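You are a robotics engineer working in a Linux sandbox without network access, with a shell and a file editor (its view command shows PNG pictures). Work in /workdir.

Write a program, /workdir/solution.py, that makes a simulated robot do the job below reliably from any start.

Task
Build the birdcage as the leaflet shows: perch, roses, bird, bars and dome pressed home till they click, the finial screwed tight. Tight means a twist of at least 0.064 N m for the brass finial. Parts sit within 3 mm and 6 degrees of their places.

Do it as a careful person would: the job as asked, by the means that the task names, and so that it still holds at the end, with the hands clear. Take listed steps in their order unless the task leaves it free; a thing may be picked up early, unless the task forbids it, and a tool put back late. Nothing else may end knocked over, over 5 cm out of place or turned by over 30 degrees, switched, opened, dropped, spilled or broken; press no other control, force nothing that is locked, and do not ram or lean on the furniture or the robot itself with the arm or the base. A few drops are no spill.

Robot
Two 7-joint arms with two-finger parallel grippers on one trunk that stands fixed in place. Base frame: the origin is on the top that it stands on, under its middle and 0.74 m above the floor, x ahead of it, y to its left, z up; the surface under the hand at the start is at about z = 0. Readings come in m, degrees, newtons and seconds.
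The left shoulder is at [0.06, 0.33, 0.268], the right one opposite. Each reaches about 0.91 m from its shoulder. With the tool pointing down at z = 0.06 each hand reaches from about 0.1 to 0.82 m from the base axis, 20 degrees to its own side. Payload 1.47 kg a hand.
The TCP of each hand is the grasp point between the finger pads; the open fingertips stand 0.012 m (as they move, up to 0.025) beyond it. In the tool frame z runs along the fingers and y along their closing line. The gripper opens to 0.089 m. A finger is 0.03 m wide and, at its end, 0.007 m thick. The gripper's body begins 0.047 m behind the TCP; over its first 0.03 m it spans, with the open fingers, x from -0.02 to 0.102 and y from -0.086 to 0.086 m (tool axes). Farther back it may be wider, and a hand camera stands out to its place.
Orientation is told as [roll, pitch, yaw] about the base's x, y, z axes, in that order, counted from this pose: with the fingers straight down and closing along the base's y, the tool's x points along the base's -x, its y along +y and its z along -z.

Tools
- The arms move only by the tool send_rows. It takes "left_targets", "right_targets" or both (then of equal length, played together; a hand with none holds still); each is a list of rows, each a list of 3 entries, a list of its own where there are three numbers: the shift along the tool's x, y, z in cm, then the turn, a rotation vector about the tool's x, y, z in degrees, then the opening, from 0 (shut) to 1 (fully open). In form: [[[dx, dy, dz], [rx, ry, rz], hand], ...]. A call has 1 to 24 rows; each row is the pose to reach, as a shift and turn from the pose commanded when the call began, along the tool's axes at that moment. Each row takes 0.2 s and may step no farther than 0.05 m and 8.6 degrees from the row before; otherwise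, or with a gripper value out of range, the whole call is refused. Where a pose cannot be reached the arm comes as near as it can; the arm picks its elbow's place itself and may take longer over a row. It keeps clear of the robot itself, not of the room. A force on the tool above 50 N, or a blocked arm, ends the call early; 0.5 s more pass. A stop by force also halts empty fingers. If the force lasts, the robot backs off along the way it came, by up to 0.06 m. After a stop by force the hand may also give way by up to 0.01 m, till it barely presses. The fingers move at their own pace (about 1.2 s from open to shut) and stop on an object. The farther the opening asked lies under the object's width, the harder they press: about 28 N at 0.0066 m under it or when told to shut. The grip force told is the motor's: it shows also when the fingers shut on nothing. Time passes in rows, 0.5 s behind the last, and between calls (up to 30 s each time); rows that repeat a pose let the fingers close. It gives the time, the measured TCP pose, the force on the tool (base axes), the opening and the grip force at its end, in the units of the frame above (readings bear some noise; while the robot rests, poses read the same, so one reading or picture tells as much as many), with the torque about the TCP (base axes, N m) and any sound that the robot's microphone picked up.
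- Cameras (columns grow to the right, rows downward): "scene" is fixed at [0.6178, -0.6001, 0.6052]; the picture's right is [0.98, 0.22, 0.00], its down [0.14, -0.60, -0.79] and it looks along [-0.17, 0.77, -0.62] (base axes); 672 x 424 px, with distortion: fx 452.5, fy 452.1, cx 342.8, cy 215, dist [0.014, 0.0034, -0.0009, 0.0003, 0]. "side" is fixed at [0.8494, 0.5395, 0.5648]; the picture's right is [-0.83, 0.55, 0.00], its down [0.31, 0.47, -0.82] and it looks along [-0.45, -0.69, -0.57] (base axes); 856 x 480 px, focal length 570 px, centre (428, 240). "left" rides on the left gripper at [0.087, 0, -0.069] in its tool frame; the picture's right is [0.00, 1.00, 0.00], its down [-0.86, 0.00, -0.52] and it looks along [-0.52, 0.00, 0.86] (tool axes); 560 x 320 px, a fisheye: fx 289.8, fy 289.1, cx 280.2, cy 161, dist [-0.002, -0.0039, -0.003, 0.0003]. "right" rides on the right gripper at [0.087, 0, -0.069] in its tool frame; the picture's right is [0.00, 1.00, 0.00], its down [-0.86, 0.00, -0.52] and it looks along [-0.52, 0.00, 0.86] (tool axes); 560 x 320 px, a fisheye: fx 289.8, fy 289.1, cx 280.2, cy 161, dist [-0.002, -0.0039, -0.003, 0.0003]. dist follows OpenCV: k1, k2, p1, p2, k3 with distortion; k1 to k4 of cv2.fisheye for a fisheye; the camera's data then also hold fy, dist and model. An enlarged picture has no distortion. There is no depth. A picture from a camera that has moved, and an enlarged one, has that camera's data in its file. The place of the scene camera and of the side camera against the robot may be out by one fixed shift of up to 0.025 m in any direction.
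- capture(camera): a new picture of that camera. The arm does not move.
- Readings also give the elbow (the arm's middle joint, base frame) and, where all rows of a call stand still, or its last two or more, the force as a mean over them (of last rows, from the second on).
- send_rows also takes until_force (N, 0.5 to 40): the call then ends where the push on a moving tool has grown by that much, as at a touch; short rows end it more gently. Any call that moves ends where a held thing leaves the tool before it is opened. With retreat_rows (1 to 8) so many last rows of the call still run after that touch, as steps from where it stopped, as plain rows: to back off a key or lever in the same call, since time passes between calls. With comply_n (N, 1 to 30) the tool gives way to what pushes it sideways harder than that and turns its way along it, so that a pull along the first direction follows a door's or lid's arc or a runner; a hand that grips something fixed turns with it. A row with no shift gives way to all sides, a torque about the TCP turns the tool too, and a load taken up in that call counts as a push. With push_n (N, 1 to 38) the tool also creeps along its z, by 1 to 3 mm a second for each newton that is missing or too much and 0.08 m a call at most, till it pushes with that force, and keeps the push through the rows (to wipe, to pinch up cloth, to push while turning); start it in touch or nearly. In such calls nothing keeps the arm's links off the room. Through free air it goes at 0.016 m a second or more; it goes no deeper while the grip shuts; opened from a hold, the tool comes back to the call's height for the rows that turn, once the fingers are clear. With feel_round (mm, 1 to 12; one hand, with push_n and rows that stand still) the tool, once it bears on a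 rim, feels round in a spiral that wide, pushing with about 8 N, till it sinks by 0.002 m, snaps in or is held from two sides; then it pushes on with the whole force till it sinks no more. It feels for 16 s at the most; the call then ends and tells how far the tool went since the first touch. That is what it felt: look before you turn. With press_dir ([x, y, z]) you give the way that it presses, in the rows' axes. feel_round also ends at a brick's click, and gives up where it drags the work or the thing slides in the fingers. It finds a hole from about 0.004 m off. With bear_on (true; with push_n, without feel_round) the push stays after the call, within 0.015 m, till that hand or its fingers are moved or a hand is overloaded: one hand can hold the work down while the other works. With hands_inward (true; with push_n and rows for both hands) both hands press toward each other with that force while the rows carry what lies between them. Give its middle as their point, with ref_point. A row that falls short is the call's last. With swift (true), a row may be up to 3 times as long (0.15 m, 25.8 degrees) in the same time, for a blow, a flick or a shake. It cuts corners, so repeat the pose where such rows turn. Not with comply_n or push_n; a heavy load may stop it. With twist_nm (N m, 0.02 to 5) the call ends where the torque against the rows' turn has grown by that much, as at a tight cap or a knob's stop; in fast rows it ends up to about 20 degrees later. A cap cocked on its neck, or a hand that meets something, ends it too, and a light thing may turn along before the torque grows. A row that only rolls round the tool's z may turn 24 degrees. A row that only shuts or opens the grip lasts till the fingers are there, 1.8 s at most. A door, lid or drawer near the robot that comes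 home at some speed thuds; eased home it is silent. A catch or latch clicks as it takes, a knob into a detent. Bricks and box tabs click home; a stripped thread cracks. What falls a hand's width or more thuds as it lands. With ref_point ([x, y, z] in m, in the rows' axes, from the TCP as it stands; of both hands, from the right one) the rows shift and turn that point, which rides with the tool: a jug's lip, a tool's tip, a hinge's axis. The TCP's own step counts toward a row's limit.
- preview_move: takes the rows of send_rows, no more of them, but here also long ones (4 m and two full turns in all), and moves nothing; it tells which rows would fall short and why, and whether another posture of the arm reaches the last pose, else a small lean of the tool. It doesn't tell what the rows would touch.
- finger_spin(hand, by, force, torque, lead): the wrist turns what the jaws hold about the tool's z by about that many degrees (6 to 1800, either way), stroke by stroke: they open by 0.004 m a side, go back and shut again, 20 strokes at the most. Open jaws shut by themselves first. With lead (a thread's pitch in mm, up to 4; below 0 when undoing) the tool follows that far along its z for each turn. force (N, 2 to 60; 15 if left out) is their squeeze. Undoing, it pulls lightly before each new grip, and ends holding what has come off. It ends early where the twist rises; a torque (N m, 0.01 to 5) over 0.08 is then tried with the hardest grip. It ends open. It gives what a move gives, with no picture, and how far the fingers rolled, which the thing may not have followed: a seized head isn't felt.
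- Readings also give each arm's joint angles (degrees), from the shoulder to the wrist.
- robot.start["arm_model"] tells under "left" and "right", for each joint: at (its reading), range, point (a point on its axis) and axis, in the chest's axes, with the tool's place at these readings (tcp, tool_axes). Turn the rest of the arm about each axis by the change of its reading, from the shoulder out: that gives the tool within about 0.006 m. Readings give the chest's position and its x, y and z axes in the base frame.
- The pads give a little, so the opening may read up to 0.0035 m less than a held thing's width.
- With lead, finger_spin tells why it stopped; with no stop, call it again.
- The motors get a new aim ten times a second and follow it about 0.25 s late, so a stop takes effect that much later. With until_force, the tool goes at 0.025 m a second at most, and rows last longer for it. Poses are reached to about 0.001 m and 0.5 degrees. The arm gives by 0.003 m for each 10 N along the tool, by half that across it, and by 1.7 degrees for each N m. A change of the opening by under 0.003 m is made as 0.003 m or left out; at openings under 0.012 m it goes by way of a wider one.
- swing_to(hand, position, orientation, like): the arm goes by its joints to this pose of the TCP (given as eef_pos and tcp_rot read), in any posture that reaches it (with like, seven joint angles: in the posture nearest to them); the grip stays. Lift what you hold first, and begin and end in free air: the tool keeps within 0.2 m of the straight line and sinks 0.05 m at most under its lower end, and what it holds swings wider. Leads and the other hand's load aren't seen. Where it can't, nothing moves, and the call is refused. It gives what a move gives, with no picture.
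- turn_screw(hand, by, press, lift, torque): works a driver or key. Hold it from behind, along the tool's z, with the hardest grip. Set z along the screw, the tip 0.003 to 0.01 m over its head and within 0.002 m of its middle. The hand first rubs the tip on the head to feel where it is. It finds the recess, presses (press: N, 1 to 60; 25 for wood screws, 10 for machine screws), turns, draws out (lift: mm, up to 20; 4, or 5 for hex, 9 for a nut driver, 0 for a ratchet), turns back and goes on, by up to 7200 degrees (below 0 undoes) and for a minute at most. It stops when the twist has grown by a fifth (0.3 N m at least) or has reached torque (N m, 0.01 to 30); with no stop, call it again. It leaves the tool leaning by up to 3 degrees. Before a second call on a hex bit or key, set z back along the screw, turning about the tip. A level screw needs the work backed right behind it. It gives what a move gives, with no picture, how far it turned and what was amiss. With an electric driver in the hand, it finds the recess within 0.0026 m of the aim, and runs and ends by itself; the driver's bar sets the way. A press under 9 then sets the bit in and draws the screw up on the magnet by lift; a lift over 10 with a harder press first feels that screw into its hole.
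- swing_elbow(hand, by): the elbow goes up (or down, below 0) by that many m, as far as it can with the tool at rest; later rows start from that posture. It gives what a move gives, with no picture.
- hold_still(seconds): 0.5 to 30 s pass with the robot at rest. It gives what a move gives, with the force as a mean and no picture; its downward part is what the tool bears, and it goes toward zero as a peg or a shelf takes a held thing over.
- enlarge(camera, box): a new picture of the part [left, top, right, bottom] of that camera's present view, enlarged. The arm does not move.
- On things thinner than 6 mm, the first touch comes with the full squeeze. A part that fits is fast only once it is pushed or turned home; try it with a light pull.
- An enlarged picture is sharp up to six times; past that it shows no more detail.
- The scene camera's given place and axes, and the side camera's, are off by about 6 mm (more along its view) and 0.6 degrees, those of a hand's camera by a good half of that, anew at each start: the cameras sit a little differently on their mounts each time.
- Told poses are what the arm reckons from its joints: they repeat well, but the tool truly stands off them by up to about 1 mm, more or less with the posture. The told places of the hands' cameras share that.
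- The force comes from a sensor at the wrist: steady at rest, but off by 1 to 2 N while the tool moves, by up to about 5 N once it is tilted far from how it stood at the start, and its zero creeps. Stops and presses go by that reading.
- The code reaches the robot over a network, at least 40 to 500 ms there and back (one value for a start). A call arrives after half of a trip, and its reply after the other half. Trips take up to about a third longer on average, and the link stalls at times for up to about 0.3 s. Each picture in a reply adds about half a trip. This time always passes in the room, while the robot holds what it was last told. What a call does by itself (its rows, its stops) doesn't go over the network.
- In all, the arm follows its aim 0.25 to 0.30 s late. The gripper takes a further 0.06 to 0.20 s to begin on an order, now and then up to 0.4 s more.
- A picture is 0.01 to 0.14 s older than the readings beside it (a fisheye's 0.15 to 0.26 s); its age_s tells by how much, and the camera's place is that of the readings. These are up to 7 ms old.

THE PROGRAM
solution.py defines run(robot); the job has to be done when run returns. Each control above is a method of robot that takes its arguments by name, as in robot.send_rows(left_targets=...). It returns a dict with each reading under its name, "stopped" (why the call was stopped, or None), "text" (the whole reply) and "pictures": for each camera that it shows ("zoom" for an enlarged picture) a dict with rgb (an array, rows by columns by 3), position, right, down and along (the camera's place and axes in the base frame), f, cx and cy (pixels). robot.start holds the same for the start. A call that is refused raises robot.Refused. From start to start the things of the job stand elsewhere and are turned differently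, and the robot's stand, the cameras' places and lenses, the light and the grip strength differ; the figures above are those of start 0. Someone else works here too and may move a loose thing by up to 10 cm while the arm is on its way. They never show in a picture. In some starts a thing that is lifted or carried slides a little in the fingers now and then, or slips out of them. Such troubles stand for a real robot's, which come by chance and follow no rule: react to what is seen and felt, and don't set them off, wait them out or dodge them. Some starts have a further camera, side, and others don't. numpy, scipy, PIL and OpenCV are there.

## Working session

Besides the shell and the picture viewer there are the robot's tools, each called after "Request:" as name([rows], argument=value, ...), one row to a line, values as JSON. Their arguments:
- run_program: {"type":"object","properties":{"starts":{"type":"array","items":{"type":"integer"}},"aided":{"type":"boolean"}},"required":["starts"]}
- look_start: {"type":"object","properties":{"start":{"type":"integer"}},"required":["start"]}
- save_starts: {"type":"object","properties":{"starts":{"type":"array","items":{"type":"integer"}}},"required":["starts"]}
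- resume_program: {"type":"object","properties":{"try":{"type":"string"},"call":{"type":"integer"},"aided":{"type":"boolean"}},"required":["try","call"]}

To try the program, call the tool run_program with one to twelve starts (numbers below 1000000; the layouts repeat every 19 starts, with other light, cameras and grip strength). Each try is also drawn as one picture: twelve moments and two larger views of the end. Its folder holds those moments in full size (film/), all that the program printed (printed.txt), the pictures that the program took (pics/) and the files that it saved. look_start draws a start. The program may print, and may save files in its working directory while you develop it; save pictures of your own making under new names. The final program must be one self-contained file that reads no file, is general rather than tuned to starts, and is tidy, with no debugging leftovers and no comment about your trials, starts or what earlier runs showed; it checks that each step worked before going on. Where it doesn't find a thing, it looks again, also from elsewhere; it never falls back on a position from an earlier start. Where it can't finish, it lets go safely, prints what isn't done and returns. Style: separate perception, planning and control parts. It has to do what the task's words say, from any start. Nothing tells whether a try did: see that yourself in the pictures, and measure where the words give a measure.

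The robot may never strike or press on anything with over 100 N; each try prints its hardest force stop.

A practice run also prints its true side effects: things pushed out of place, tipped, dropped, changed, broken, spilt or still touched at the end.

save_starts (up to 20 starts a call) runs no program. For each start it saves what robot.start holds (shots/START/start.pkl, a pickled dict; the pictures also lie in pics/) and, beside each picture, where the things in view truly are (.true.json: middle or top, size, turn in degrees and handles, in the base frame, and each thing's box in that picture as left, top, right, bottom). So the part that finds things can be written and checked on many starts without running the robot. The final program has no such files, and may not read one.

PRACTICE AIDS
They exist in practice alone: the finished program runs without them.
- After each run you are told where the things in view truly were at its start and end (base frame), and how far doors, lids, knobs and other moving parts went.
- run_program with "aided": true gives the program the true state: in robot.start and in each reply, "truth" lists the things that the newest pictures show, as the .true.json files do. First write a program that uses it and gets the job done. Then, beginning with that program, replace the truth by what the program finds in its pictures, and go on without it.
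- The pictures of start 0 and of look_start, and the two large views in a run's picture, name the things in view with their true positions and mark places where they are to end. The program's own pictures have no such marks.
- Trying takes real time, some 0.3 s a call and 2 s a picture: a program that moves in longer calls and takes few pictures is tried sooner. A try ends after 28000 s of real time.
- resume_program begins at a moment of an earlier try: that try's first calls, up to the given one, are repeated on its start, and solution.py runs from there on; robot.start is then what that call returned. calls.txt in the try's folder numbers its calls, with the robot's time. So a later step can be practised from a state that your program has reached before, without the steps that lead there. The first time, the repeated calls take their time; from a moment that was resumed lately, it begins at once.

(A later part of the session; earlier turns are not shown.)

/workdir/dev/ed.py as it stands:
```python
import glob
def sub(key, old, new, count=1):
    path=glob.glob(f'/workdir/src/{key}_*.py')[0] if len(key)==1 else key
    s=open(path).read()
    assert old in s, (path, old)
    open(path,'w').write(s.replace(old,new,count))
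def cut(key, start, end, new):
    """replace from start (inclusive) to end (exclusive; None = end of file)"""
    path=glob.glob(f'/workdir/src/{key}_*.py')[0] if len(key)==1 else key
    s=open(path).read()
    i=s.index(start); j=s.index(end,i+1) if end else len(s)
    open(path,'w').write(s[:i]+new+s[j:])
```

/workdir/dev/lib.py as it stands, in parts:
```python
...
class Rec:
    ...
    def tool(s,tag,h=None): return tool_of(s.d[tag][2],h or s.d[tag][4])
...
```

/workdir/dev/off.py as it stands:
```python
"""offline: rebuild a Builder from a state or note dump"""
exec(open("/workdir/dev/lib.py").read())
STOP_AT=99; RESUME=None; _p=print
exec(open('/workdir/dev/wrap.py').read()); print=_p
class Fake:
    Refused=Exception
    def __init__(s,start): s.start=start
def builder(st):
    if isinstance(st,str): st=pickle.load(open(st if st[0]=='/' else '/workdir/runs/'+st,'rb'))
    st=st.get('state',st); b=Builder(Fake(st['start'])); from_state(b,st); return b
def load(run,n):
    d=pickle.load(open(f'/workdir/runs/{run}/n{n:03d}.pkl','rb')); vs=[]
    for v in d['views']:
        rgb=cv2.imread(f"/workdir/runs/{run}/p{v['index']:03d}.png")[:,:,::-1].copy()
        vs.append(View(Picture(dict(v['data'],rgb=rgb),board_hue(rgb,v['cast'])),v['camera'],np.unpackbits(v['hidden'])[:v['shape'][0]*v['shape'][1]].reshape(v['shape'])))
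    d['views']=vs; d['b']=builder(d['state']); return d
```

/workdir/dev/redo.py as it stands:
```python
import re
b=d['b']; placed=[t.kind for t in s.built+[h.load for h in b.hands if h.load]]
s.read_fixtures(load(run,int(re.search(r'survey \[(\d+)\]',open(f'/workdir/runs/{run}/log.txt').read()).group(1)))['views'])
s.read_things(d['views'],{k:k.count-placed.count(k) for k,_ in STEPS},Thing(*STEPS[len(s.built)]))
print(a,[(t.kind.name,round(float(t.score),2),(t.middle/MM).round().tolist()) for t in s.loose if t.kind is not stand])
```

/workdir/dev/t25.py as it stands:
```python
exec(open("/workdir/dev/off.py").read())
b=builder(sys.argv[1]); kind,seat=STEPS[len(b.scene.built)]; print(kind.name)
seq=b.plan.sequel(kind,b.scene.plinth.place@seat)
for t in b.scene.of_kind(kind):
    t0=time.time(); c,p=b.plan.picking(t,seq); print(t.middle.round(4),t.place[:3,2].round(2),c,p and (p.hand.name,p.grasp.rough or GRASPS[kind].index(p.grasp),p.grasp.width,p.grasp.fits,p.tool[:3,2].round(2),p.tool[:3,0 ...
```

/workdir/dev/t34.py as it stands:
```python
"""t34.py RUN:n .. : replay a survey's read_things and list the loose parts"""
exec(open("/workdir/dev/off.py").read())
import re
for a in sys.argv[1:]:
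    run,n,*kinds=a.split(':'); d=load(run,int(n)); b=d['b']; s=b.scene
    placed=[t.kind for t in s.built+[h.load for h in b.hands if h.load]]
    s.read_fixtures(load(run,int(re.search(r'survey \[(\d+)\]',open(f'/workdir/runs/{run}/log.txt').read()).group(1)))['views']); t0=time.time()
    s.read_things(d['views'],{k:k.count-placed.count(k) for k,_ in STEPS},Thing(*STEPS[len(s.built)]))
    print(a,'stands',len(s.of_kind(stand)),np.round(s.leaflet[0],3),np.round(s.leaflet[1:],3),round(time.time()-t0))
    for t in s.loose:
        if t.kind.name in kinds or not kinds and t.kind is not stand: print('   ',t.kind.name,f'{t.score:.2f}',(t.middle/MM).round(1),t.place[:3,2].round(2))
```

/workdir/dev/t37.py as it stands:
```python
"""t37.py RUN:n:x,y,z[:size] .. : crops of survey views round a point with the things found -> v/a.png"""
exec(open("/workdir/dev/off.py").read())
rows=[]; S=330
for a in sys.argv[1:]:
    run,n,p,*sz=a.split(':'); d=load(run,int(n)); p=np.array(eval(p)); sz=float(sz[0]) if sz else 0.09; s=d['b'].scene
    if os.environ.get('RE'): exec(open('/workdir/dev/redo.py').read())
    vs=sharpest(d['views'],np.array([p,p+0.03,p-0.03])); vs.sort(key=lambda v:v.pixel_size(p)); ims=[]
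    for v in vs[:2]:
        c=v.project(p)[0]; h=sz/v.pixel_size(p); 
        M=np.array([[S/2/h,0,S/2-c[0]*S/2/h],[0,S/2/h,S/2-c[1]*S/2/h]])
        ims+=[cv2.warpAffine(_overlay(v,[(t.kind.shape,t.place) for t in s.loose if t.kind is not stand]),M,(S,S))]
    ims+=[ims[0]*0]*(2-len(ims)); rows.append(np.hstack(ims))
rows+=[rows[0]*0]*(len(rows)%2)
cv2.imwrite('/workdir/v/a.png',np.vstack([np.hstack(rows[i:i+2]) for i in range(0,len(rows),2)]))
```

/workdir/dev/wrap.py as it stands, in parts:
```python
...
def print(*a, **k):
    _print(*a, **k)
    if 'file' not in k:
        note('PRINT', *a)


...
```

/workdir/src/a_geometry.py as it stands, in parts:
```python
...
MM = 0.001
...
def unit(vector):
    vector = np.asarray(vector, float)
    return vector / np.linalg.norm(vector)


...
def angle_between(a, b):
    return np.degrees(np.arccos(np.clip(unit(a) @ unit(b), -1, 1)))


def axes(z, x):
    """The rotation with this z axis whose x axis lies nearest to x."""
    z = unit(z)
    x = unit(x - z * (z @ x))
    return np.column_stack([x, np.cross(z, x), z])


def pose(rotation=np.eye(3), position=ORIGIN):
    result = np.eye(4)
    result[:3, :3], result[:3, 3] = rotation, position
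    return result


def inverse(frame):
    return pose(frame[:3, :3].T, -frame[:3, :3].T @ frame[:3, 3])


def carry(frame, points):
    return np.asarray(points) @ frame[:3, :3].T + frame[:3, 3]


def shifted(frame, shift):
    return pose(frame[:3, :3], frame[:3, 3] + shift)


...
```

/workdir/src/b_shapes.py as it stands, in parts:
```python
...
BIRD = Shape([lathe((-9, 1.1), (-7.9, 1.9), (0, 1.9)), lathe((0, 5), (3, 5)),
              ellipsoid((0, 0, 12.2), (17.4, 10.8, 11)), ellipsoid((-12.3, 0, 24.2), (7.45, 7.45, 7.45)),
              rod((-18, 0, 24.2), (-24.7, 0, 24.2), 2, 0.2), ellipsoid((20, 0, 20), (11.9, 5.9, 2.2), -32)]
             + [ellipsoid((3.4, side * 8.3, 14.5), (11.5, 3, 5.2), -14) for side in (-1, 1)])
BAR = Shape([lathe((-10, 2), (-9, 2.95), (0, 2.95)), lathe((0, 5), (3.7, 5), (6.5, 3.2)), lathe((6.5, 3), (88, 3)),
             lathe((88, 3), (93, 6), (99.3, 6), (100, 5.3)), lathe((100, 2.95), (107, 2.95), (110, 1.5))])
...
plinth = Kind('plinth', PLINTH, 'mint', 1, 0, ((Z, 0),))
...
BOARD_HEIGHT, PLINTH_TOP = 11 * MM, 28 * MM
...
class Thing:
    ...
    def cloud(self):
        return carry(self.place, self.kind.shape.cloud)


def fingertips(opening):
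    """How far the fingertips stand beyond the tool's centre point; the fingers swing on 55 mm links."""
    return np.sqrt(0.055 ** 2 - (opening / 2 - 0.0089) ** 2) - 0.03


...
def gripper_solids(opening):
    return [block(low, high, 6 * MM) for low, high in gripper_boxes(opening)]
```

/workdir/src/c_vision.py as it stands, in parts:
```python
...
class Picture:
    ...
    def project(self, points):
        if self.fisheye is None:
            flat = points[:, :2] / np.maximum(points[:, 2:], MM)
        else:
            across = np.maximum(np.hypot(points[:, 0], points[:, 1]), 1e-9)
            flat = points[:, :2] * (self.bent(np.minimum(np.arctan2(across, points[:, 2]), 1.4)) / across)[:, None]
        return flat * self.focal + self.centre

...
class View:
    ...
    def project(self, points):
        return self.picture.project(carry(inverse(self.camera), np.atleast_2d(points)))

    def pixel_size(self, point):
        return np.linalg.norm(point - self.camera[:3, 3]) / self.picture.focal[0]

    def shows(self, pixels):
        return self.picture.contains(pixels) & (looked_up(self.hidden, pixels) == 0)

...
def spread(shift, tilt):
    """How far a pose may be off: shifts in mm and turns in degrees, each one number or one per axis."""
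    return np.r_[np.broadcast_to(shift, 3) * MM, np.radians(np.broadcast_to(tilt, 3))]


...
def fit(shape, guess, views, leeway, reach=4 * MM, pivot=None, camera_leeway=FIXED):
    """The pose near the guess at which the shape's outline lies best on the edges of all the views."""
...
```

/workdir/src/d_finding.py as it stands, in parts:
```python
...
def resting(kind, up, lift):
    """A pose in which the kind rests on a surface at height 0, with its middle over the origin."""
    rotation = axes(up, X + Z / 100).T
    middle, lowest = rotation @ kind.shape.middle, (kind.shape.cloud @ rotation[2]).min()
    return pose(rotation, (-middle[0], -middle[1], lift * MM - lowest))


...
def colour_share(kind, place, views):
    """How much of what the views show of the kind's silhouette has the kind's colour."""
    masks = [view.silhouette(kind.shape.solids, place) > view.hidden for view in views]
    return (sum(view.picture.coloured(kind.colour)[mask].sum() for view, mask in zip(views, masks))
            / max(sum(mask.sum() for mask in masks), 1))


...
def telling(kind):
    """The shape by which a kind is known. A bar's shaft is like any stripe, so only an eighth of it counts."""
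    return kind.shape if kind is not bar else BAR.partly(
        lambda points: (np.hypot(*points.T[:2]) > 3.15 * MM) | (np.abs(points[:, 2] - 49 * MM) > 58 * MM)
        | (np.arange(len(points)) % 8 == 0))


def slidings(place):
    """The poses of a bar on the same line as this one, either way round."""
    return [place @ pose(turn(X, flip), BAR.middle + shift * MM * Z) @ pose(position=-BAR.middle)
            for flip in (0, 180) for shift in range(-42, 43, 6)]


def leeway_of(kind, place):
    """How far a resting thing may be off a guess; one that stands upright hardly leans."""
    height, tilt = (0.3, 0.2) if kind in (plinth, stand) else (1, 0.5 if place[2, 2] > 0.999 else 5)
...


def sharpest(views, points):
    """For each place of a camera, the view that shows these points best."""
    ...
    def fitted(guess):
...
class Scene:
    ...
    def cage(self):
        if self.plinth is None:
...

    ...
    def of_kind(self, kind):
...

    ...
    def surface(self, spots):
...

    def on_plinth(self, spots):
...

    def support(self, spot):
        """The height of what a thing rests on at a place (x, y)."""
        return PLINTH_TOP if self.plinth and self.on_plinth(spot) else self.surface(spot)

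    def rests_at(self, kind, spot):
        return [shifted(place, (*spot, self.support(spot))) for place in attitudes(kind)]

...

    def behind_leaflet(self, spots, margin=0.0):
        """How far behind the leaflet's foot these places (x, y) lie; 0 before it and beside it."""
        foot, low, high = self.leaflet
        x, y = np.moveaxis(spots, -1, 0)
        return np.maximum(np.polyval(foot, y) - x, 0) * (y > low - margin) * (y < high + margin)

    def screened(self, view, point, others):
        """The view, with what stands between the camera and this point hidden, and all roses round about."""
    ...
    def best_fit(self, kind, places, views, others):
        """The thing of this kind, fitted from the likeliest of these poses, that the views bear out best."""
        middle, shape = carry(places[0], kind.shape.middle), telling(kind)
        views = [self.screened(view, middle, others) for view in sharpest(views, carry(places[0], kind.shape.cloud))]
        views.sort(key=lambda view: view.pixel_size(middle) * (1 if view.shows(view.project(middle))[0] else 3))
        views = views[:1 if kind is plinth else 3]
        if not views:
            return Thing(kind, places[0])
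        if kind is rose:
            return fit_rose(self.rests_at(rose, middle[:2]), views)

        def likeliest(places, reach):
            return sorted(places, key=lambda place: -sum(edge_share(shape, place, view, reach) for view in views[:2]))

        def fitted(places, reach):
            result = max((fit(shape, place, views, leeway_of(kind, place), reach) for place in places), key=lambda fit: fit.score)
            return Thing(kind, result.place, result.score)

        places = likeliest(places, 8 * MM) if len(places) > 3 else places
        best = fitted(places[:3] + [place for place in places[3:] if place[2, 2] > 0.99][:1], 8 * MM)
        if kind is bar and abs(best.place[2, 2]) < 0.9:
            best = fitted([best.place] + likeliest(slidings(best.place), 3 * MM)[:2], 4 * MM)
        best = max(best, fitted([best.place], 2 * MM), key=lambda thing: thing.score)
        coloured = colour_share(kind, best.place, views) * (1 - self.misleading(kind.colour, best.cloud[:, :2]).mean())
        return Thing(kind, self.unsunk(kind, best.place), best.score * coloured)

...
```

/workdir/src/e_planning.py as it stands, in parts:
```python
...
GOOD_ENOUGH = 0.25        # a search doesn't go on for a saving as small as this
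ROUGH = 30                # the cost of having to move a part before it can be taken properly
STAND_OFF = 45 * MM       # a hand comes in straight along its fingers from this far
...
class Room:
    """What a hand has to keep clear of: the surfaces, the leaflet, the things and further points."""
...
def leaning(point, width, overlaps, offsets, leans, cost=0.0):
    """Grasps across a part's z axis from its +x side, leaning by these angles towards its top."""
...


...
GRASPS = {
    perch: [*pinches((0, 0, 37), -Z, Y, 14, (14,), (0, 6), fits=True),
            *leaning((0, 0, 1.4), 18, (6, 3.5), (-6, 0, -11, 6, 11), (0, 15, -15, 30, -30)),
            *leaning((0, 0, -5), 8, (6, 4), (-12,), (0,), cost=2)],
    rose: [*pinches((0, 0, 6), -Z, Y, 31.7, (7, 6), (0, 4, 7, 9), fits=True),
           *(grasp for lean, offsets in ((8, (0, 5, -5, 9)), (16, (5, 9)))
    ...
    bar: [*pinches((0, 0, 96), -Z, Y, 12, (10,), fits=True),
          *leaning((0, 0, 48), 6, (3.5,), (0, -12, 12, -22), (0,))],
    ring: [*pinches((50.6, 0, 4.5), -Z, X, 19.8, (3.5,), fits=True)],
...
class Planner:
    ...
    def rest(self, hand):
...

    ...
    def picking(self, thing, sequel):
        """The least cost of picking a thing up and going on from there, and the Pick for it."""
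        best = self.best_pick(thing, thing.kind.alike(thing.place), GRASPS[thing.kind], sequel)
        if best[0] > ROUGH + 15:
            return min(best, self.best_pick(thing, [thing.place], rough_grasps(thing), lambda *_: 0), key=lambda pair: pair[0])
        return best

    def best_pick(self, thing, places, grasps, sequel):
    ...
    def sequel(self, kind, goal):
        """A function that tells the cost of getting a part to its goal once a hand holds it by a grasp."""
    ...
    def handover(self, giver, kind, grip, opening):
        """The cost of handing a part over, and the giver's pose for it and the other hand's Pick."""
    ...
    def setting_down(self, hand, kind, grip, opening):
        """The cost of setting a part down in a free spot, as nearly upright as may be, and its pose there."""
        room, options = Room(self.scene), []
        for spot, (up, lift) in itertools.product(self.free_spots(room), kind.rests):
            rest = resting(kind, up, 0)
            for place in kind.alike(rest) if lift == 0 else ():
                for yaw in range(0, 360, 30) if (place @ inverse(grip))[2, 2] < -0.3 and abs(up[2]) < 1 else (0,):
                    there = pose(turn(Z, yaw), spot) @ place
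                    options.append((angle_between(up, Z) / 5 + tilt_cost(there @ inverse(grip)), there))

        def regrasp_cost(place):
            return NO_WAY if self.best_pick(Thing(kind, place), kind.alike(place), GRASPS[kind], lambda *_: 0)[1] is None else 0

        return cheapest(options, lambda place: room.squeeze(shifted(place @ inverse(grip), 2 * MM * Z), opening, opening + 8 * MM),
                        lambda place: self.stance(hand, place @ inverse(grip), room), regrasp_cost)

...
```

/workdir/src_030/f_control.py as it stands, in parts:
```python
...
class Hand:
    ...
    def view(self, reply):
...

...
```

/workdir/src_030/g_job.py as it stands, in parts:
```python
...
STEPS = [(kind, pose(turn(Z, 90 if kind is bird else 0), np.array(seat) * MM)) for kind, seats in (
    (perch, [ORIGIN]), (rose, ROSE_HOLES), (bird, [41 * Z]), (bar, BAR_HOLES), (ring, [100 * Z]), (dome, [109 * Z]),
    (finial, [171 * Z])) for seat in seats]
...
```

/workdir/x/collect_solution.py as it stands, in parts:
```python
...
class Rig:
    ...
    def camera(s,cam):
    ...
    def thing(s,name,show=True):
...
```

View /workdir/v/a.png

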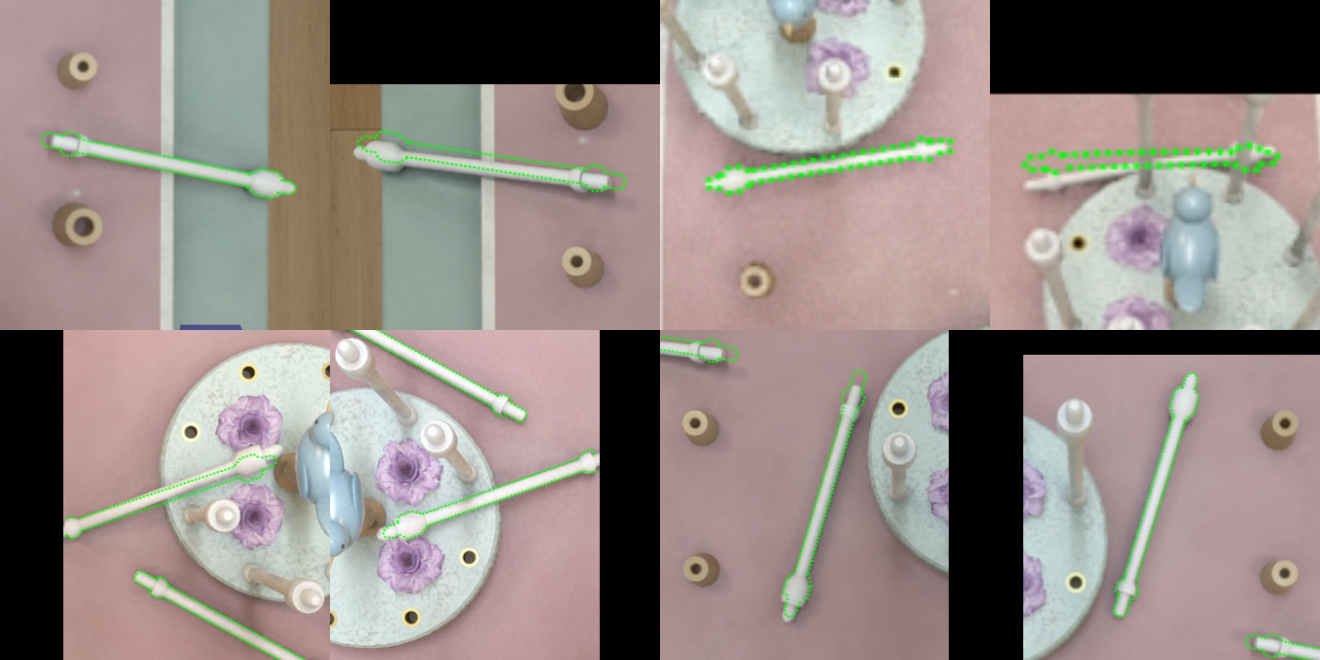

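```bash
cd /workdir; PYTHONPATH=dev python3 - <<'E'
from ed import *
sub('d','''            best = fitted([best.place] + likeliest(slidings(best.place), 3 * MM)[:2], 4 * MM)
''','''            slid = likeliest(slidings(best.place), 3 * MM)[:2]
            best = fitted([best.place, *slid, self.settled(slid[0])], 8 * MM)
''')
cut('d','    def support(self, spot):','    def rests_at','''    def support(self, spots):
        """The height of what things rest on at these places (x, y)."""
        return np.maximum(self.surface(spots), PLINTH_TOP * self.on_plinth(spots) if self.plinth else 0)

''')
sub('d','''    def behind_leaflet(''','''    def settled(self, place):
        """The pose in which a bar that lies about so comes to rest, across an edge if there is one."""
        middle, level = carry(place, BAR.middle), unit(place[:3, 2] * (1, 1, 0))
        tilted = [pose(axes(level + slope * Z, Z), middle) @ pose(position=-BAR.middle) for slope in np.linspace(-0.4, 0.4, 41)]
        rises = [np.max(self.support(cloud[:, :2]) - cloud[:, 2]) for cloud in (carry(place, BAR.cloud) for place in tilted)]
        return shifted(tilted[np.argmin(rises)], min(rises) * Z)

    def behind_leaflet(''')
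E
RE=1 python3 dev/t37.py 030_start65:88:0.565,-0.058,0.012:0.08 030_start77:134:0.377,-0.068,0.02:0.08 030_start59:56:0.437,0.013,0.025:0.08 030_start65:88:0.464,0.021,0.025:0.08;  python3 dev/t34.py 030_start57:74:bar 030_start57:62:bar
```

```text
030_start65:88:0.565,-0.058,0.012:0.08 [('ring', 0.62, [474.0, -205.0, 25.0]), ('dome', 0.75, [511.0, 194.0, 50.0]), ('finial', 0.7, [445.0, 346.0, 14.0]), ('bar', 0.52, [464.0, 22.0, 27.0]), ('bar', 0.32, [571.0, -57.0, 13.0])]
030_start77:134:0.377,-0.068,0.02:0.08 [('ring', 0.58, [474.0, -206.0, 24.0]), ('dome', 0.72, [445.0, 162.0, 50.0]), ('finial', 0.58, [446.0, 342.0, 14.0]), ('bar', 0.71, [378.0, -68.0, 18.0])]
030_start59:56:0.437,0.013,0.025:0.08 [('ring', 0.63, [474.0, -204.0, 24.0]), ('dome', 0.81, [461.0, 204.0, 51.0]), ('finial', 0.71, [465.0, 351.0, 14.0]), ('bar', 0.79, [398.0, 81.0, 17.0]), ('bar', 0.6, [345.0, 216.0, 76.0]), ('bar', 0.42, [438.0, 13.0, 25.0])]
030_start65:88:0.464,0.021,0.025:0.08 [('ring', 0.62, [474.0, -205.0, 25.0]), ('dome', 0.75, [511.0, 194.0, 50.0]), ('finial', 0.7, [445.0, 346.0, 14.0]), ('bar', 0.52, [464.0, 22.0, 27.0]), ('bar', 0.32, [571.0, -57.0, 13.0])]
030_start57:74:bar stands 12 [0.    0.261] [-0.21   0.208] 6
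    bar 0.82 [448.4 154.3  16.9] [-1.   -0.    0.01]
    bar 0.79 [479.6  19.1  17.2] [ 0.21  0.98 -0.  ]
030_start57:62:bar stands 12 [0.    0.261] [-0.21   0.208] 6
    bar 0.84 [ 447.2 -142.1   17.1] [0.97 0.24 0.02]
    bar 0.77 [479.2  18.6  17.2] [0.21 0.98 0.01]
```

View /workdir/v/a.png

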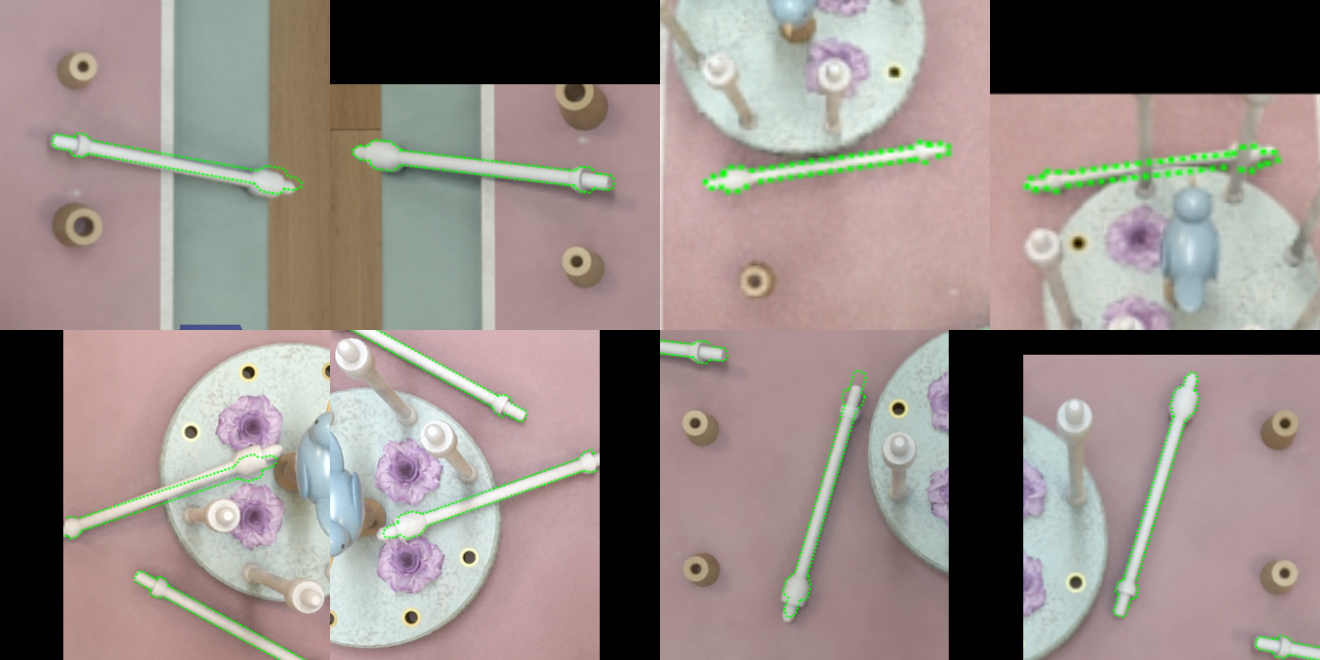

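```bash
cd /workdir; cat > dev/t39.py <<'E'
exec(open("/workdir/dev/off.py").read())
d=load('030_start65',88); s=d['b'].scene
for t in s.of_kind(bar):
    middle=t.middle
    views=[s.screened(v,middle,s.cage()) for v in sharpest(d['views'],t.cloud)]
    views.sort(key=lambda view: view.pixel_size(middle) * (1 if view.shows(view.project(middle))[0] else 3)); views=views[:3]
    print([(v.camera[:3,3].round(2),round(v.pixel_size(middle)/MM,2)) for v in views])
    for p in (t.place,s.settled(t.place),s.settled(slidings(t.place)[22])):
      for lee in (leeway_of(bar,p),spread(5,6)):
        r=fit(telling(bar),p,views,lee,8*MM); print(carry(p,BAR.middle).round(4),p[:3,2].round(2),'->',round(r.score,2),carry(r.place,BAR.middle).round(4),r.place[:3,2].round(2), round(colour_share(bar,r.place,views),2))
E
python3 dev/t39.py
```

```text
[(array([0.43, 0.07, 0.37]), np.float64(0.47)), (array([ 0.43, -0.07,  0.37]), np.float64(0.49)), (array([0.43, 0.22, 0.37]), np.float64(1.37))]
[0.4647 0.0234 0.0271] [ 0.29  0.96 -0.01] -> 0.5 [0.4648 0.0235 0.0269] [ 0.3   0.96 -0.02] 0.95
[0.4647 0.0234 0.0271] [ 0.29  0.96 -0.01] -> 0.53 [0.4647 0.0224 0.0241] [ 0.3   0.95 -0.05] 0.95
[0.4647 0.0234 0.0169] [0.29 0.96 0.  ] -> 0.51 [0.4663 0.0236 0.017 ] [0.28 0.96 0.05] 0.91
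[0.4647 0.0234 0.0169] [0.29 0.96 0.  ] -> 0.48 [0.4658 0.0239 0.0199] [ 0.3   0.95 -0.02] 0.94
[0.4647 0.0234 0.0169] [-0.29 -0.96  0.  ] -> 0.26 [0.4648 0.0196 0.0172] [-0.29 -0.96  0.07] 0.88
[0.4647 0.0234 0.0169] [-0.29 -0.96  0.  ] -> 0.33 [0.4642 0.0192 0.0214] [-0.29 -0.96 -0.02] 0.9
[(array([ 0.43, -0.07,  0.37]), np.float64(0.5)), (array([0.43, 0.07, 0.37]), np.float64(0.53)), (array([ 0.43, -0.22,  0.37]), np.float64(1.39))]
[ 0.5629 -0.0582  0.0252] [-0.97  0.17  0.19] -> 0.23 [ 0.5638 -0.0576  0.025 ] [-0.97  0.19  0.15] 0.57
[ 0.5629 -0.0582  0.0252] [-0.97  0.17  0.19] -> 0.31 [ 0.5667 -0.0561  0.0147] [-0.97  0.17  0.16] 0.84
[ 0.5629 -0.0582  0.0144] [-0.98  0.18  0.06] -> 0.25 [ 0.5658 -0.0566  0.0142] [-0.98  0.2   0.02] 0.75
[ 0.5629 -0.0582  0.0144] [-0.98  0.18  0.06] -> 0.31 [ 0.5679 -0.0564  0.0092] [-0.98  0.17  0.04] 0.81
[ 0.5629 -0.0582  0.0142] [ 0.98 -0.18 -0.04] -> 0.41 [ 0.5656 -0.0572  0.0141] [ 0.98 -0.2  -0.03] 0.78
[ 0.5629 -0.0582  0.0142] [ 0.98 -0.18 -0.04] -> 0.38 [ 0.5684 -0.0573  0.0084] [ 0.98 -0.19 -0.07] 0.85
```

```bash
cd /workdir; PYTHONPATH=dev python3 - <<'E'
from ed import *
sub('e','''          *leaning((0, 0, 48), 6, (3.5,), (0, -12, 12, -22), (0,))],''','''          *(grasp for z, width, offset, cost in ((48, 6, 0, 0), (35, 6, 0, 0.4), (60, 6, 0, 0.8), (70, 6, 0, 1.2),
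                                                 (23, 6, 0, 1.2), (2, 10, 9, 4), (96, 12, -9, 4))
            for grasp in leaning((0, 0, z), width, (3.5,), (offset,), (0,), cost) + leaning((0, 0, z), width, (2,), (offset,), (0,), cost + 6)),
          *(grasp for z, width in ((2, 10), (20, 6), (48, 6), (75, 6), (96, 12)) for way in (1, -1)
            for lean, overlap, offset in ((20, 2, 10.5), (35, 2.3, 12.6))
            for grasp in leaning((0, 0, z), width, (overlap,), (-way * offset,), (way * lean,), 5))],''')
E
cat > dev/t39.py <<'E'
exec(open("/workdir/dev/off.py").read())
for i,g in enumerate(GRASPS[bar]):
    if i%2==0:
        f=carry(g.tool,np.array([[x,0,fingertips(g.width)] for x in (-0.016,0.016)]))/MM
        print(i,g.width,round(g.cost,1),g.tool[:3,2].round(2),f[:,::2].round(1).tolist())
E
python3 dev/t39.py
```

```text
0 0.012 0.0 [-0. -0. -1.] [[16.0, 86.0], [-16.0, 86.0]]
2 0.006 0.0 [-1.  0.  0.] [[-3.5, 32.0], [-3.5, 64.0]]
4 0.006 6.0 [-1.  0.  0.] [[-2.0, 32.0], [-2.0, 64.0]]
6 0.006 0.4 [-1.  0.  0.] [[-3.5, 19.0], [-3.5, 51.0]]
8 0.006 6.4 [-1.  0.  0.] [[-2.0, 19.0], [-2.0, 51.0]]
10 0.006 0.8 [-1.  0.  0.] [[-3.5, 44.0], [-3.5, 76.0]]
12 0.006 6.8 [-1.  0.  0.] [[-2.0, 44.0], [-2.0, 76.0]]
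14 0.006 1.2 [-1.  0.  0.] [[-3.5, 54.0], [-3.5, 86.0]]
16 0.006 7.2 [-1.  0.  0.] [[-2.0, 54.0], [-2.0, 86.0]]
18 0.006 1.2 [-1.  0.  0.] [[-3.5, 7.0], [-3.5, 39.0]]
20 0.006 7.2 [-1.  0.  0.] [[-2.0, 7.0], [-2.0, 39.0]]
22 0.01 4.0 [-1.  0.  0.] [[-3.5, -5.0], [-3.5, 27.0]]
24 0.01 10.0 [-1.  0.  0.] [[-2.0, -5.0], [-2.0, 27.0]]
26 0.012 4.0 [-1.  0.  0.] [[-3.5, 71.0], [-3.5, 103.0]]
28 0.012 10.0 [-1.  0.  0.] [[-2.0, 71.0], [-2.0, 103.0]]
30 0.01 5.5 [-0.94  0.   -0.34] [[7.2, -23.6], [-3.8, 6.5]]
32 0.01 5.9 [-0.82  0.   -0.57] [[14.5, -22.7], [-3.8, 3.5]]
34 0.01 5.5 [-0.94  0.    0.34] [[-3.8, -2.5], [7.2, 27.6]]
36 0.01 5.9 [-0.82  0.    0.57] [[-3.8, 0.5], [14.5, 26.7]]
38 0.006 5.5 [-0.94  0.   -0.34] [[7.2, -5.6], [-3.8, 24.5]]
40 0.006 5.9 [-0.82  0.   -0.57] [[14.5, -4.7], [-3.8, 21.5]]
42 0.006 5.5 [-0.94  0.    0.34] [[-3.8, 15.5], [7.2, 45.6]]
44 0.006 5.9 [-0.82  0.    0.57] [[-3.8, 18.5], [14.5, 44.7]]
46 0.006 5.5 [-0.94  0.   -0.34] [[7.2, 22.4], [-3.8, 52.5]]
48 0.006 5.9 [-0.82  0.   -0.57] [[14.5, 23.3], [-3.8, 49.5]]
50 0.006 5.5 [-0.94  0.    0.34] [[-3.8, 43.5], [7.2, 73.6]]
52 0.006 5.9 [-0.82  0.    0.57] [[-3.8, 46.5], [14.5, 72.7]]
54 0.006 5.5 [-0.94  0.   -0.34] [[7.2, 49.4], [-3.8, 79.5]]
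56 0.006 5.9 [-0.82  0.   -0.57] [[14.5, 50.3], [-3.8, 76.5]]
58 0.006 5.5 [-0.94  0.    0.34] [[-3.8, 70.5], [7.2, 100.6]]
60 0.006 5.9 [-0.82  0.    0.57] [[-3.8, 73.5], [14.5, 99.7]]
62 0.012 5.5 [-0.94  0.   -0.34] [[7.2, 70.4], [-3.8, 100.5]]
64 0.012 5.9 [-0.82  0.   -0.57] [[14.5, 71.3], [-3.8, 97.5]]
66 0.012 5.5 [-0.94  0.    0.34] [[-3.8, 91.5], [7.2, 121.6]]
68 0.012 5.9 [-0.82  0.    0.57] [[-3.8, 94.5], [14.5, 120.7]]
```

```bash
cd /workdir; PYTHONPATH=dev python3 - <<'E'
from ed import *
cut('e','''          *(grasp for z, width, offset, cost in ((48''','''    ring: [''','''          *(grasp for z, width, outward, cost in ((48, 6, 0, 0), (35, 6, 0, 0.4), (60, 6, 0, 0.8), (70, 6, 0, 1.2),
                                                  (24, 6, 0, 1.2), (2, 10, -9, 4), (96, 12, 9, 4))
            for lean, overlap, offset, extra in ((0, 3.5, outward, 0), (0, 2, outward, 6), (20, 2, -10.5, 5), (-20, 2, 10.5, 5),
                                                 (35, 2.3, -12.6, 5), (-35, 2.3, 12.6, 5))
            for grasp in leaning((0, 0, z), width, (overlap,), (offset,), (lean,), cost + extra))],
''')
E
./B 030_start77 200 700 | cut -c1-150; python3 dev/t37.py 030_start77:3:0.56,0.28,0.01:0.09 030_start77:21:0.53,0.29,0.01:0.09 030_start77:24:0.53,0.29,0.01:0.09 030_start77:42:0.53,0.29,0.01:0.09
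```

```text
200 sight 0.98108846 [ 0.3499 -0.0923 -0.0182 -0.0665 -0.0447 -0.118 ] [018]
202 peck [0. 0. 0.] 6.514 [ 0.2 -0.2 0. ] [0.02 0.06 2.48]
214 pressed False [-0.67 0.19 1.59]
224 tamped True [-0.0271 0.2633 0.0211]
229 inspect bird True 0.7084 [ 0.6095 -0.0755 0.0111] [-0.9208 -0.1757 0.3483] [019]
229 pick left True False [ 0.6111 -0.0846 0.025 ] [-0. 0. -1.] 0.056
233 inspect bird True 0.7084 [ 0.6098 -0.0757 0.0111] [-0.9206 -0.1746 0.3494] [020]
237 grasp 0 0.0432 27.1 [-0.3 -0.4 0.2]
238 PRINT The bird cannot be set down the way it is held.
275 survey [021]
280 inspect bird True 0.7474 [0.5333 0.2893 0.0222] [-0.8603 0.3708 0.35 ] [022]
280 pick left True False [0.5314 0.2797 0.036 ] [ 0. -0. -1.] 0.056
284 inspect bird True 0.7474 [0.5333 0.2889 0.0222] [-0.8578 0.3737 0.3529] [023]
288 grasp 0 0.0437 27 [-0.6 -0.1 2.6]
289 PRINT The bird cannot be set down the way it is held.
326 survey [024]
331 inspect bird True 0.7387 [0.5227 0.2886 0.0222] [-0.8314 0.4288 0.3534] [025]
331 pick left True False [0.5164 0.2826 0.0361] [-0. -0. -1.] 0.055
335 inspect bird True 0.7387 [0.5229 0.2888 0.0221] [-0.8303 0.4316 0.3526] [026]
339 grasp 0 0.042 27.4 [-0.1 -0.2 0. ]
340 PRINT The bird cannot be set down the way it is held.
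377 survey [027]
382 inspect bird True 0.7283 [0.5251 0.2869 0.0222] [-0.8993 0.2626 0.3498] [028]
382 pick left True False [0.5214 0.2787 0.036 ] [-0. -0. -1.] 0.056
386 inspect bird True 0.7283 [0.5251 0.2867 0.0222] [-0.8978 0.2644 0.3522] [029]
390 grasp 0 0.0428 27.6 [-0.1 -0.8 0.5]
391 PRINT The bird cannot be set down the way it is held.
428 survey [030]
433 inspect bird True 0.7286 [0.5244 0.2882 0.0222] [-0.8774 0.3265 0.3514] [031]
433 pick left True False [0.5217 0.2792 0.036 ] [ 0. 0. -1.] 0.056
437 inspect bird True 0.7286 [0.5248 0.2882 0.0222] [-0.8772 0.3292 0.3496] [032]
441 grasp 0 0.0432 27.3 [ 0.2 -0.6 0.8]
442 PRINT The bird cannot be set down the way it is held.
479 survey [033]
484 inspect bird True 0.7274 [0.5228 0.2892 0.0222] [-0.8505 0.3911 0.3516] [034]
484 pick left True False [0.5213 0.2793 0.036 ] [-0. -0. -1.] 0.056
488 inspect bird True 0.7274 [0.5232 0.2893 0.0222] [-0.8497 0.3955 0.3486] [035]
492 grasp 0 0.0437 27.1 [ 0.1 -0.6 0.7]
493 PRINT The bird cannot be set down the way it is held.
530 survey [036]
535 inspect bird True 0.7409 [0.5222 0.29 0.0222] [-0.8194 0.4524 0.3519] [037]
535 pick left True False [0.5161 0.2835 0.0361] [-0. -0. -1.] 0.056
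539 inspect bird True 0.7409 [0.5224 0.29 0.0222] [-0.818 0.4562 0.3505] [038]
543 grasp 0 0.0424 27.8 [ 0. -0.4 0.5]
544 PRINT The bird cannot be set down the way it is held.
581 survey [039]
586 inspect bird True 0.7402 [0.5246 0.2879 0.0222] [-0.893 0.2787 0.3535] [040]
586 pick left True False [0.5211 0.2795 0.036 ] [ 0. -0. -1.] 0.056
590 inspect bird True 0.7402 [0.5246 0.2881 0.0221] [-0.8933 0.2845 0.348 ] [041]
594 grasp 0 0.0428 27.8 [ 0.1 -0.4 0.6]
595 PRINT The bird cannot be set down the way it is held.
632 survey [042]
637 inspect bird True 0.6971 [0.5232 0.2655 0.0236] [ 0.8984 -0.2576 -0.3558] [043]
637 pick left 24 False [0.5039 0.2724 0.0503] [-0.3181 0.1769 -0.9314] 0.0158
641 inspect bird True 0.6971 [0.5238 0.2657 0.0235] [ 0.9013 -0.2634 -0.344 ] [044]
645 grasp 0 0.004 25.9 [ 0.3 -0.5 0.4]
654 handover 0.8983161 [ 0.6 -0.02 2.22 -0.75 -0.07 -0.25] [045]
658 grasp 0 0.0221 27.7 [0. 1.1 1.9]
674 gauge bird 0.9464213 [-0.1711 -0.1524 0.7335 0.2204 0.4046 0.8588] [-0.0248 -0.0133 0.0337 0.0001 -0.000
681 sight 0.9900127 [ 0.67 -1.06 -0.16 0.1 -0.08 -3.28] [047]
683 peck [0. 0. 0.] 2.587 [-0.2 -0.2 -0.2] [0.37 0.4 6.42]
686 peck [0. 0. 0.] 6.487 [0. 0. 0.2] [-0.23 0.4 2.52]
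```

View /workdir/v/a.png

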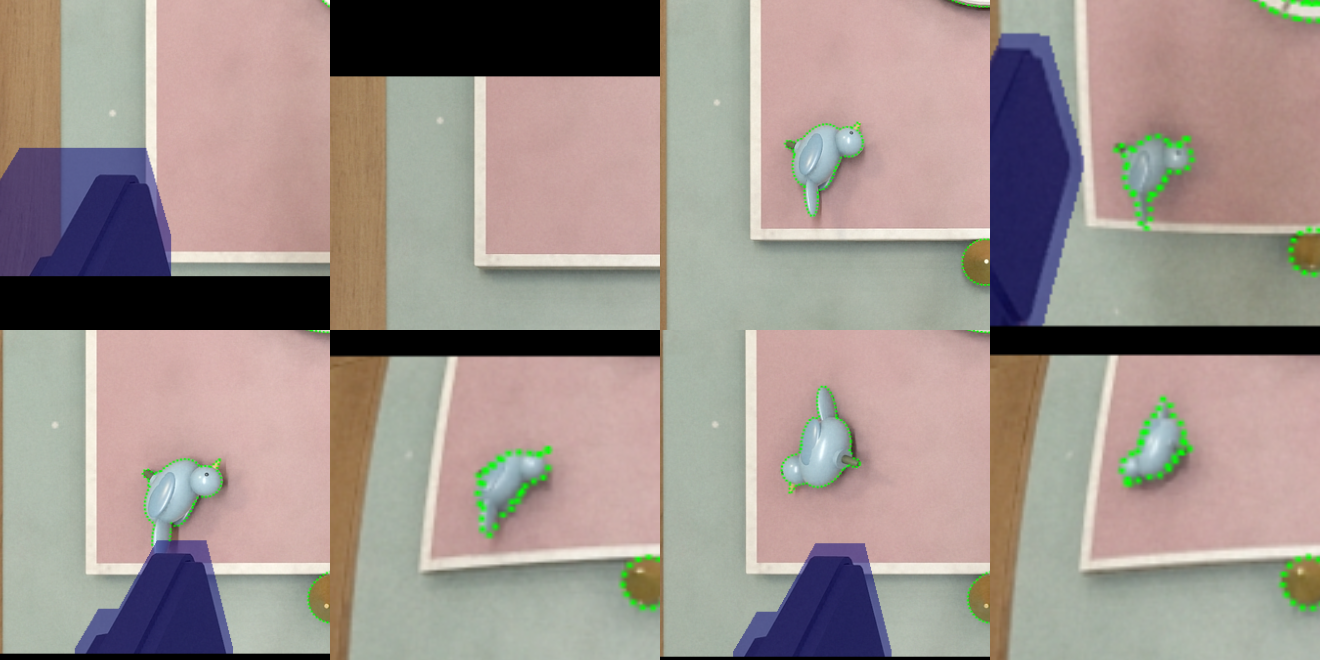

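```bash
cd /workdir; ls runs/030_start77/state_0[23]*; grep -h 'pick' runs/0{26,27,28,29}_*/log.txt | grep -B0 True | grep 'True False' | wc -l; for r in runs/02[4-9]_* runs/030*; do echo $r $(grep -A1 'inspect bird' $r/log.txt | grep pick | awk '{print $6}' | tr '\n' ' '); done; cat > dev/t39.py <<'E'
exec(open("/workdir/dev/off.py").read())
b=builder('030_start77/state_0275.pkl'); s=b.scene; kind,seat=STEPS[len(s.built)]
t=s.of_kind(bird)[0]; seq=b.plan.sequel(kind,s.plinth.place@seat); room=Room(s,[t])
for i,g in enumerate(GRASPS[bird]):
    c,p=b.plan.best_pick(t,[t.place],[g],lambda *_:0)
    if p: print(i,round(c,1),p.hand.name,p.tool[:3,2].round(2),'handover',b.plan.handover(p.hand,bird,inverse(g.tool),g.width)[0],'set',b.plan.setting_down(p.hand,bird,inverse(g.tool),g.width)[0])
E
python3 dev/t39.py
```

```text
runs/030_start77/state_0200.pkl
runs/030_start77/state_0225.pkl
runs/030_start77/state_0243.pkl
runs/030_start77/state_0275.pkl
runs/030_start77/state_0294.pkl
runs/030_start77/state_0326.pkl
runs/030_start77/state_0345.pkl
runs/030_start77/state_0377.pkl
runs/030_start77/state_0396.pkl
12
runs/024_start0
runs/024_start10 12
runs/024_start16
runs/024_start2
runs/024_start5
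runs/024_start7 12
runs/025_start7
runs/026_start7
runs/027_start19
runs/027_start20
runs/027_start22
runs/027_start25
runs/027_start27
runs/027_start28
runs/027_start30
runs/027_start31
runs/027_start32
runs/027_start33 12
runs/027_start34 12
runs/027_start36
runs/028_start38 61
runs/028_start39
runs/028_start41 13
runs/028_start44
runs/028_start46 60
runs/028_start47 60
runs/028_start49
runs/028_start51 36
runs/029_start52
runs/029_start53 12 62
runs/029_start54
runs/029_start55
runs/029_start56
runs/029_start58
runs/029_start63
runs/029_start68
runs/030_start57 61
runs/030_start59 12 12
runs/030_start60 12
runs/030_start62 36
runs/030_start65 58
runs/030_start66 60
runs/030_start77 True True True True True True True True 24
runs/030_start82 36
102 16.2 left [-0.26  0.29 -0.92] handover inf set 14.625643987772232
103 16.2 left [-0.26  0.29 -0.92] handover inf set 14.638943856517669
104 15.9 left [-0.22 -0.05 -0.97] handover inf set inf
105 15.8 left [-0.22 -0.05 -0.97] handover inf set inf
106 17.5 left [-0.27  0.6  -0.76] handover inf set 15.303268450775834
107 17.6 left [-0.27  0.6  -0.76] handover inf set 15.385995711216388
```

```bash
cd /workdir; python3 - <<'E'
import json,glob
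for i in range(19):
    seen={}
    for f in glob.glob(f'/workdir/shots/{i}/pics/*.true.json'):
        j=json.load(open(f)); j=j if isinstance(j,list) else j['things']
        for t in j:
            n=t['name'].split()[-1]
            if n in ('bluebird','perch','rose','finial','dome') or n=='bar' and t['tilt']>10: seen[(n,tuple(t['centre']))]=t['tilt']
    print(i,' '.join(f"{n}({c[0]:.3f},{c[1]:.2f}):{v}" for (n,c),v in sorted(seen.items())))
E
PYTHONPATH=dev python3 - <<'E'
from ed import *
sub('e','ROUGH = 30 ','ROUGH = 45 ')
sub('e','''"""The cost of setting a part down in a free spot, as nearly upright as may be, and its pose there."""
        room, options = Room(self.scene), []''','''"""The cost of setting a part down in a free spot, upright if may be (the bird with its peg up), and its pose there."""
        room, options, handy = Room(self.scene), [], -Z if kind is bird else Z''')
sub('e','angle_between(up, Z) / 5 + tilt_cost','angle_between(up, handy) / 5 + tilt_cost')
sub('e','''        if best[0] > ROUGH + 15:
''','''        if best[0] > ROUGH + 15 and thing.kind is not bar:
''')
E
python3 dev/t39.py; python3 dev/t25.py 030_start77/state_0225.pkl;  python3 dev/t25.py 030_start77/state_0275.pkl
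```

```text
0 bluebird(0.547,0.01):110 dome(0.460,0.20):0 finial(0.546,0.26):0 perch(0.535,-0.07):94 rose(0.299,0.14):0 rose(0.404,-0.10):0
1 bluebird(0.610,-0.07):70 dome(0.445,0.16):0 finial(0.446,0.34):0 perch(0.444,-0.12):94 rose(0.478,-0.00):0 rose(0.539,0.01):0
2 bluebird(0.553,-0.01):110 dome(0.460,0.20):0 finial(0.464,0.35):0 perch(0.531,-0.11):93 rose(0.525,0.12):0 rose(0.563,0.18):0
3 bluebird(0.293,0.05):110 dome(0.460,0.20):0 finial(0.513,0.35):0 perch(0.475,-0.08):93 rose(0.298,0.17):0 rose(0.549,0.08):0
4 bluebird(0.525,-0.01):0 dome(0.460,0.20):0 finial(0.349,0.32):0 perch(0.482,-0.03):93 rose(0.471,-0.10):0 rose(0.558,0.09):0
5 bluebird(0.486,-0.12):110 dome(0.486,0.18):0 finial(0.329,0.36):125 perch(0.432,-0.11):93 rose(0.388,0.11):0 rose(0.554,0.05):0
6 bluebird(0.546,-0.01):110 dome(0.491,0.18):0 finial(0.480,0.31):0 perch(0.357,0.09):93 rose(0.305,0.18):0 rose(0.525,0.05):0
7 bluebird(0.481,-0.07):110 dome(0.460,0.20):0 finial(0.484,0.29):0 perch(0.531,-0.04):93 rose(0.486,0.01):0 rose(0.525,0.12):0
8 bluebird(0.547,0.06):110 dome(0.510,0.19):0 finial(0.444,0.34):0 perch(0.485,-0.03):93 rose(0.296,0.19):0 rose(0.482,-0.08):0
9 bluebird(0.487,0.00):110 dome(0.495,0.21):0 finial(0.263,0.30):0 perch(0.557,-0.09):93 rose(0.300,0.21):0 rose(0.490,-0.10):0
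10 bluebird(0.480,-0.07):110 dome(0.460,0.20):0 finial(0.544,0.38):0 perch(0.553,0.02):93 rose(0.541,0.21):0 rose(0.550,0.11):0
11 bluebird(0.541,0.19):110 dome(0.460,0.20):0 finial(0.547,0.26):0 perch(0.264,-0.10):93 rose(0.385,0.10):0 rose(0.553,0.06):0
12 bluebird(0.463,-0.10):110 dome(0.460,0.20):0 finial(0.311,0.28):0 perch(0.483,0.01):93 rose(0.560,0.15):0 rose(0.564,-0.02):0
13 bluebird(0.547,-0.03):110 dome(0.430,0.20):0 finial(0.266,0.29):0 perch(0.409,-0.09):93 rose(0.299,0.18):0 rose(0.472,-0.11):0
14 bluebird(0.532,-0.05):104 dome(0.460,0.20):0 finial(0.421,0.31):0 perch(0.314,-0.10):94 rose(0.562,0.13):0 rose(0.565,0.20):0
15 bluebird(0.554,0.18):112 dome(0.460,0.20):0 finial(0.267,0.27):0 perch(0.459,-0.09):93 rose(0.525,0.05):0 rose(0.558,-0.10):0
16 bluebird(0.524,0.04):110 dome(0.460,0.30):0 finial(0.462,0.48):0 perch(0.494,-0.01):93 rose(0.387,0.20):0 rose(0.559,0.29):0
17 bluebird(0.537,-0.05):110 dome(0.453,0.15):0 finial(0.295,0.28):0 perch(0.513,0.00):93 rose(0.525,0.05):0 rose(0.550,0.14):0
18 bluebird(0.484,-0.09):110 dome(0.424,0.17):0 finial(0.532,0.26):0 perch(0.525,-0.09):0 rose(0.555,-0.02):0 rose(0.560,0.14):0
102 16.2 left [-0.26  0.29 -0.92] handover inf set 22.77387616744363
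103 16.2 left [-0.26  0.29 -0.92] handover inf set 22.787176036189067
104 15.9 left [-0.22 -0.05 -0.97] handover inf set inf
105 15.8 left [-0.22 -0.05 -0.97] handover inf set inf
106 17.5 left [-0.27  0.6  -0.76] handover inf set 23.45150063044723
107 17.6 left [-0.27  0.6  -0.76] handover inf set 23.61243495170283
bird
[ 0.6083 -0.0761  0.0107] [-0.92 -0.11  0.39] 59.748546244843695 ('left', 105, 0.004, False, array([-0.18, -0.22, -0.96]), array([-0.65,  0.75, -0.05]), 0.016, 0.03) 1.221975326538086
bird
[0.5334 0.2889 0.0221] [-0.86  0.37  0.36] 58.94639672113734 ('left', 102, 0.004, False, array([-0.26,  0.29, -0.92]), array([ 0.07, -0.94, -0.32]), 0.016, 0.03) 1.9925153255462646
```

```bash
cd /workdir; cat > dev/t40.py <<'E'
exec(open("/workdir/dev/off.py").read())
cloud=np.vstack(BIRD.solids)
for tilt in (0.35,0.2,0.1,0,-0.1,-0.2,-0.27,-0.35):
    up=unit((-0.07,np.sqrt(1-tilt**2),tilt)); rest=resting(bird,up,0); out=[]
    for i in range(102,len(GRASPS[bird])):
        g=GRASPS[bird][i]; t=rest@g.tool
        if t[2,2]<-0.3 and i%2==0: out.append((i,[round(carry(t,np.vstack(gripper_solids(o)))[:,2].min()/MM,1) for o in (0.004,0.012)]))
    print(tilt,'com',round(carry(rest,(-0.001,0,0.0138))[2]/MM,2),out)
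E
python3 dev/t40.py | sed 's/np.float64//g'
```

```text
0.35 com 11.47 [(108, [(5.0), (3.3)]), (110, [(4.4), (2.8)]), (112, [(-0.3), (-1.9)])]
0.2 com 11.41 [(108, [(4.7), (3.5)]), (110, [(3.9), (2.7)]), (112, [(-3.2), (-4.4)])]
0.1 com 11.51 [(108, [(4.4), (3.6)]), (110, [(3.8), (2.9)]), (112, [(-4.9), (-5.7)])]
0 com 11.67 [(108, [(2.9), (2.4)]), (110, [(3.7), (3.3)]), (112, [(-6.4), (-6.8)])]
-0.1 com 11.76 [(108, [(0.4), (-0.1)]), (110, [(2.9), (2.4)]), (112, [(-8.6), (-9.1)])]
-0.2 com 11.9 [(108, [(-2.5), (-3.4)]), (110, [(1.6), (0.7)]), (112, [(-11.2), (-12.0)])]
-0.27 com 11.95 [(108, [(-4.6), (-5.7)]), (110, [(0.6), (-0.5)]), (112, [(-13.0), (-14.0)])]
-0.35 com 11.94 [(108, [(-7.0), (-8.4)]), (110, [(-0.5), (-1.9)]), (112, [(-15.0), (-16.3)])]
```

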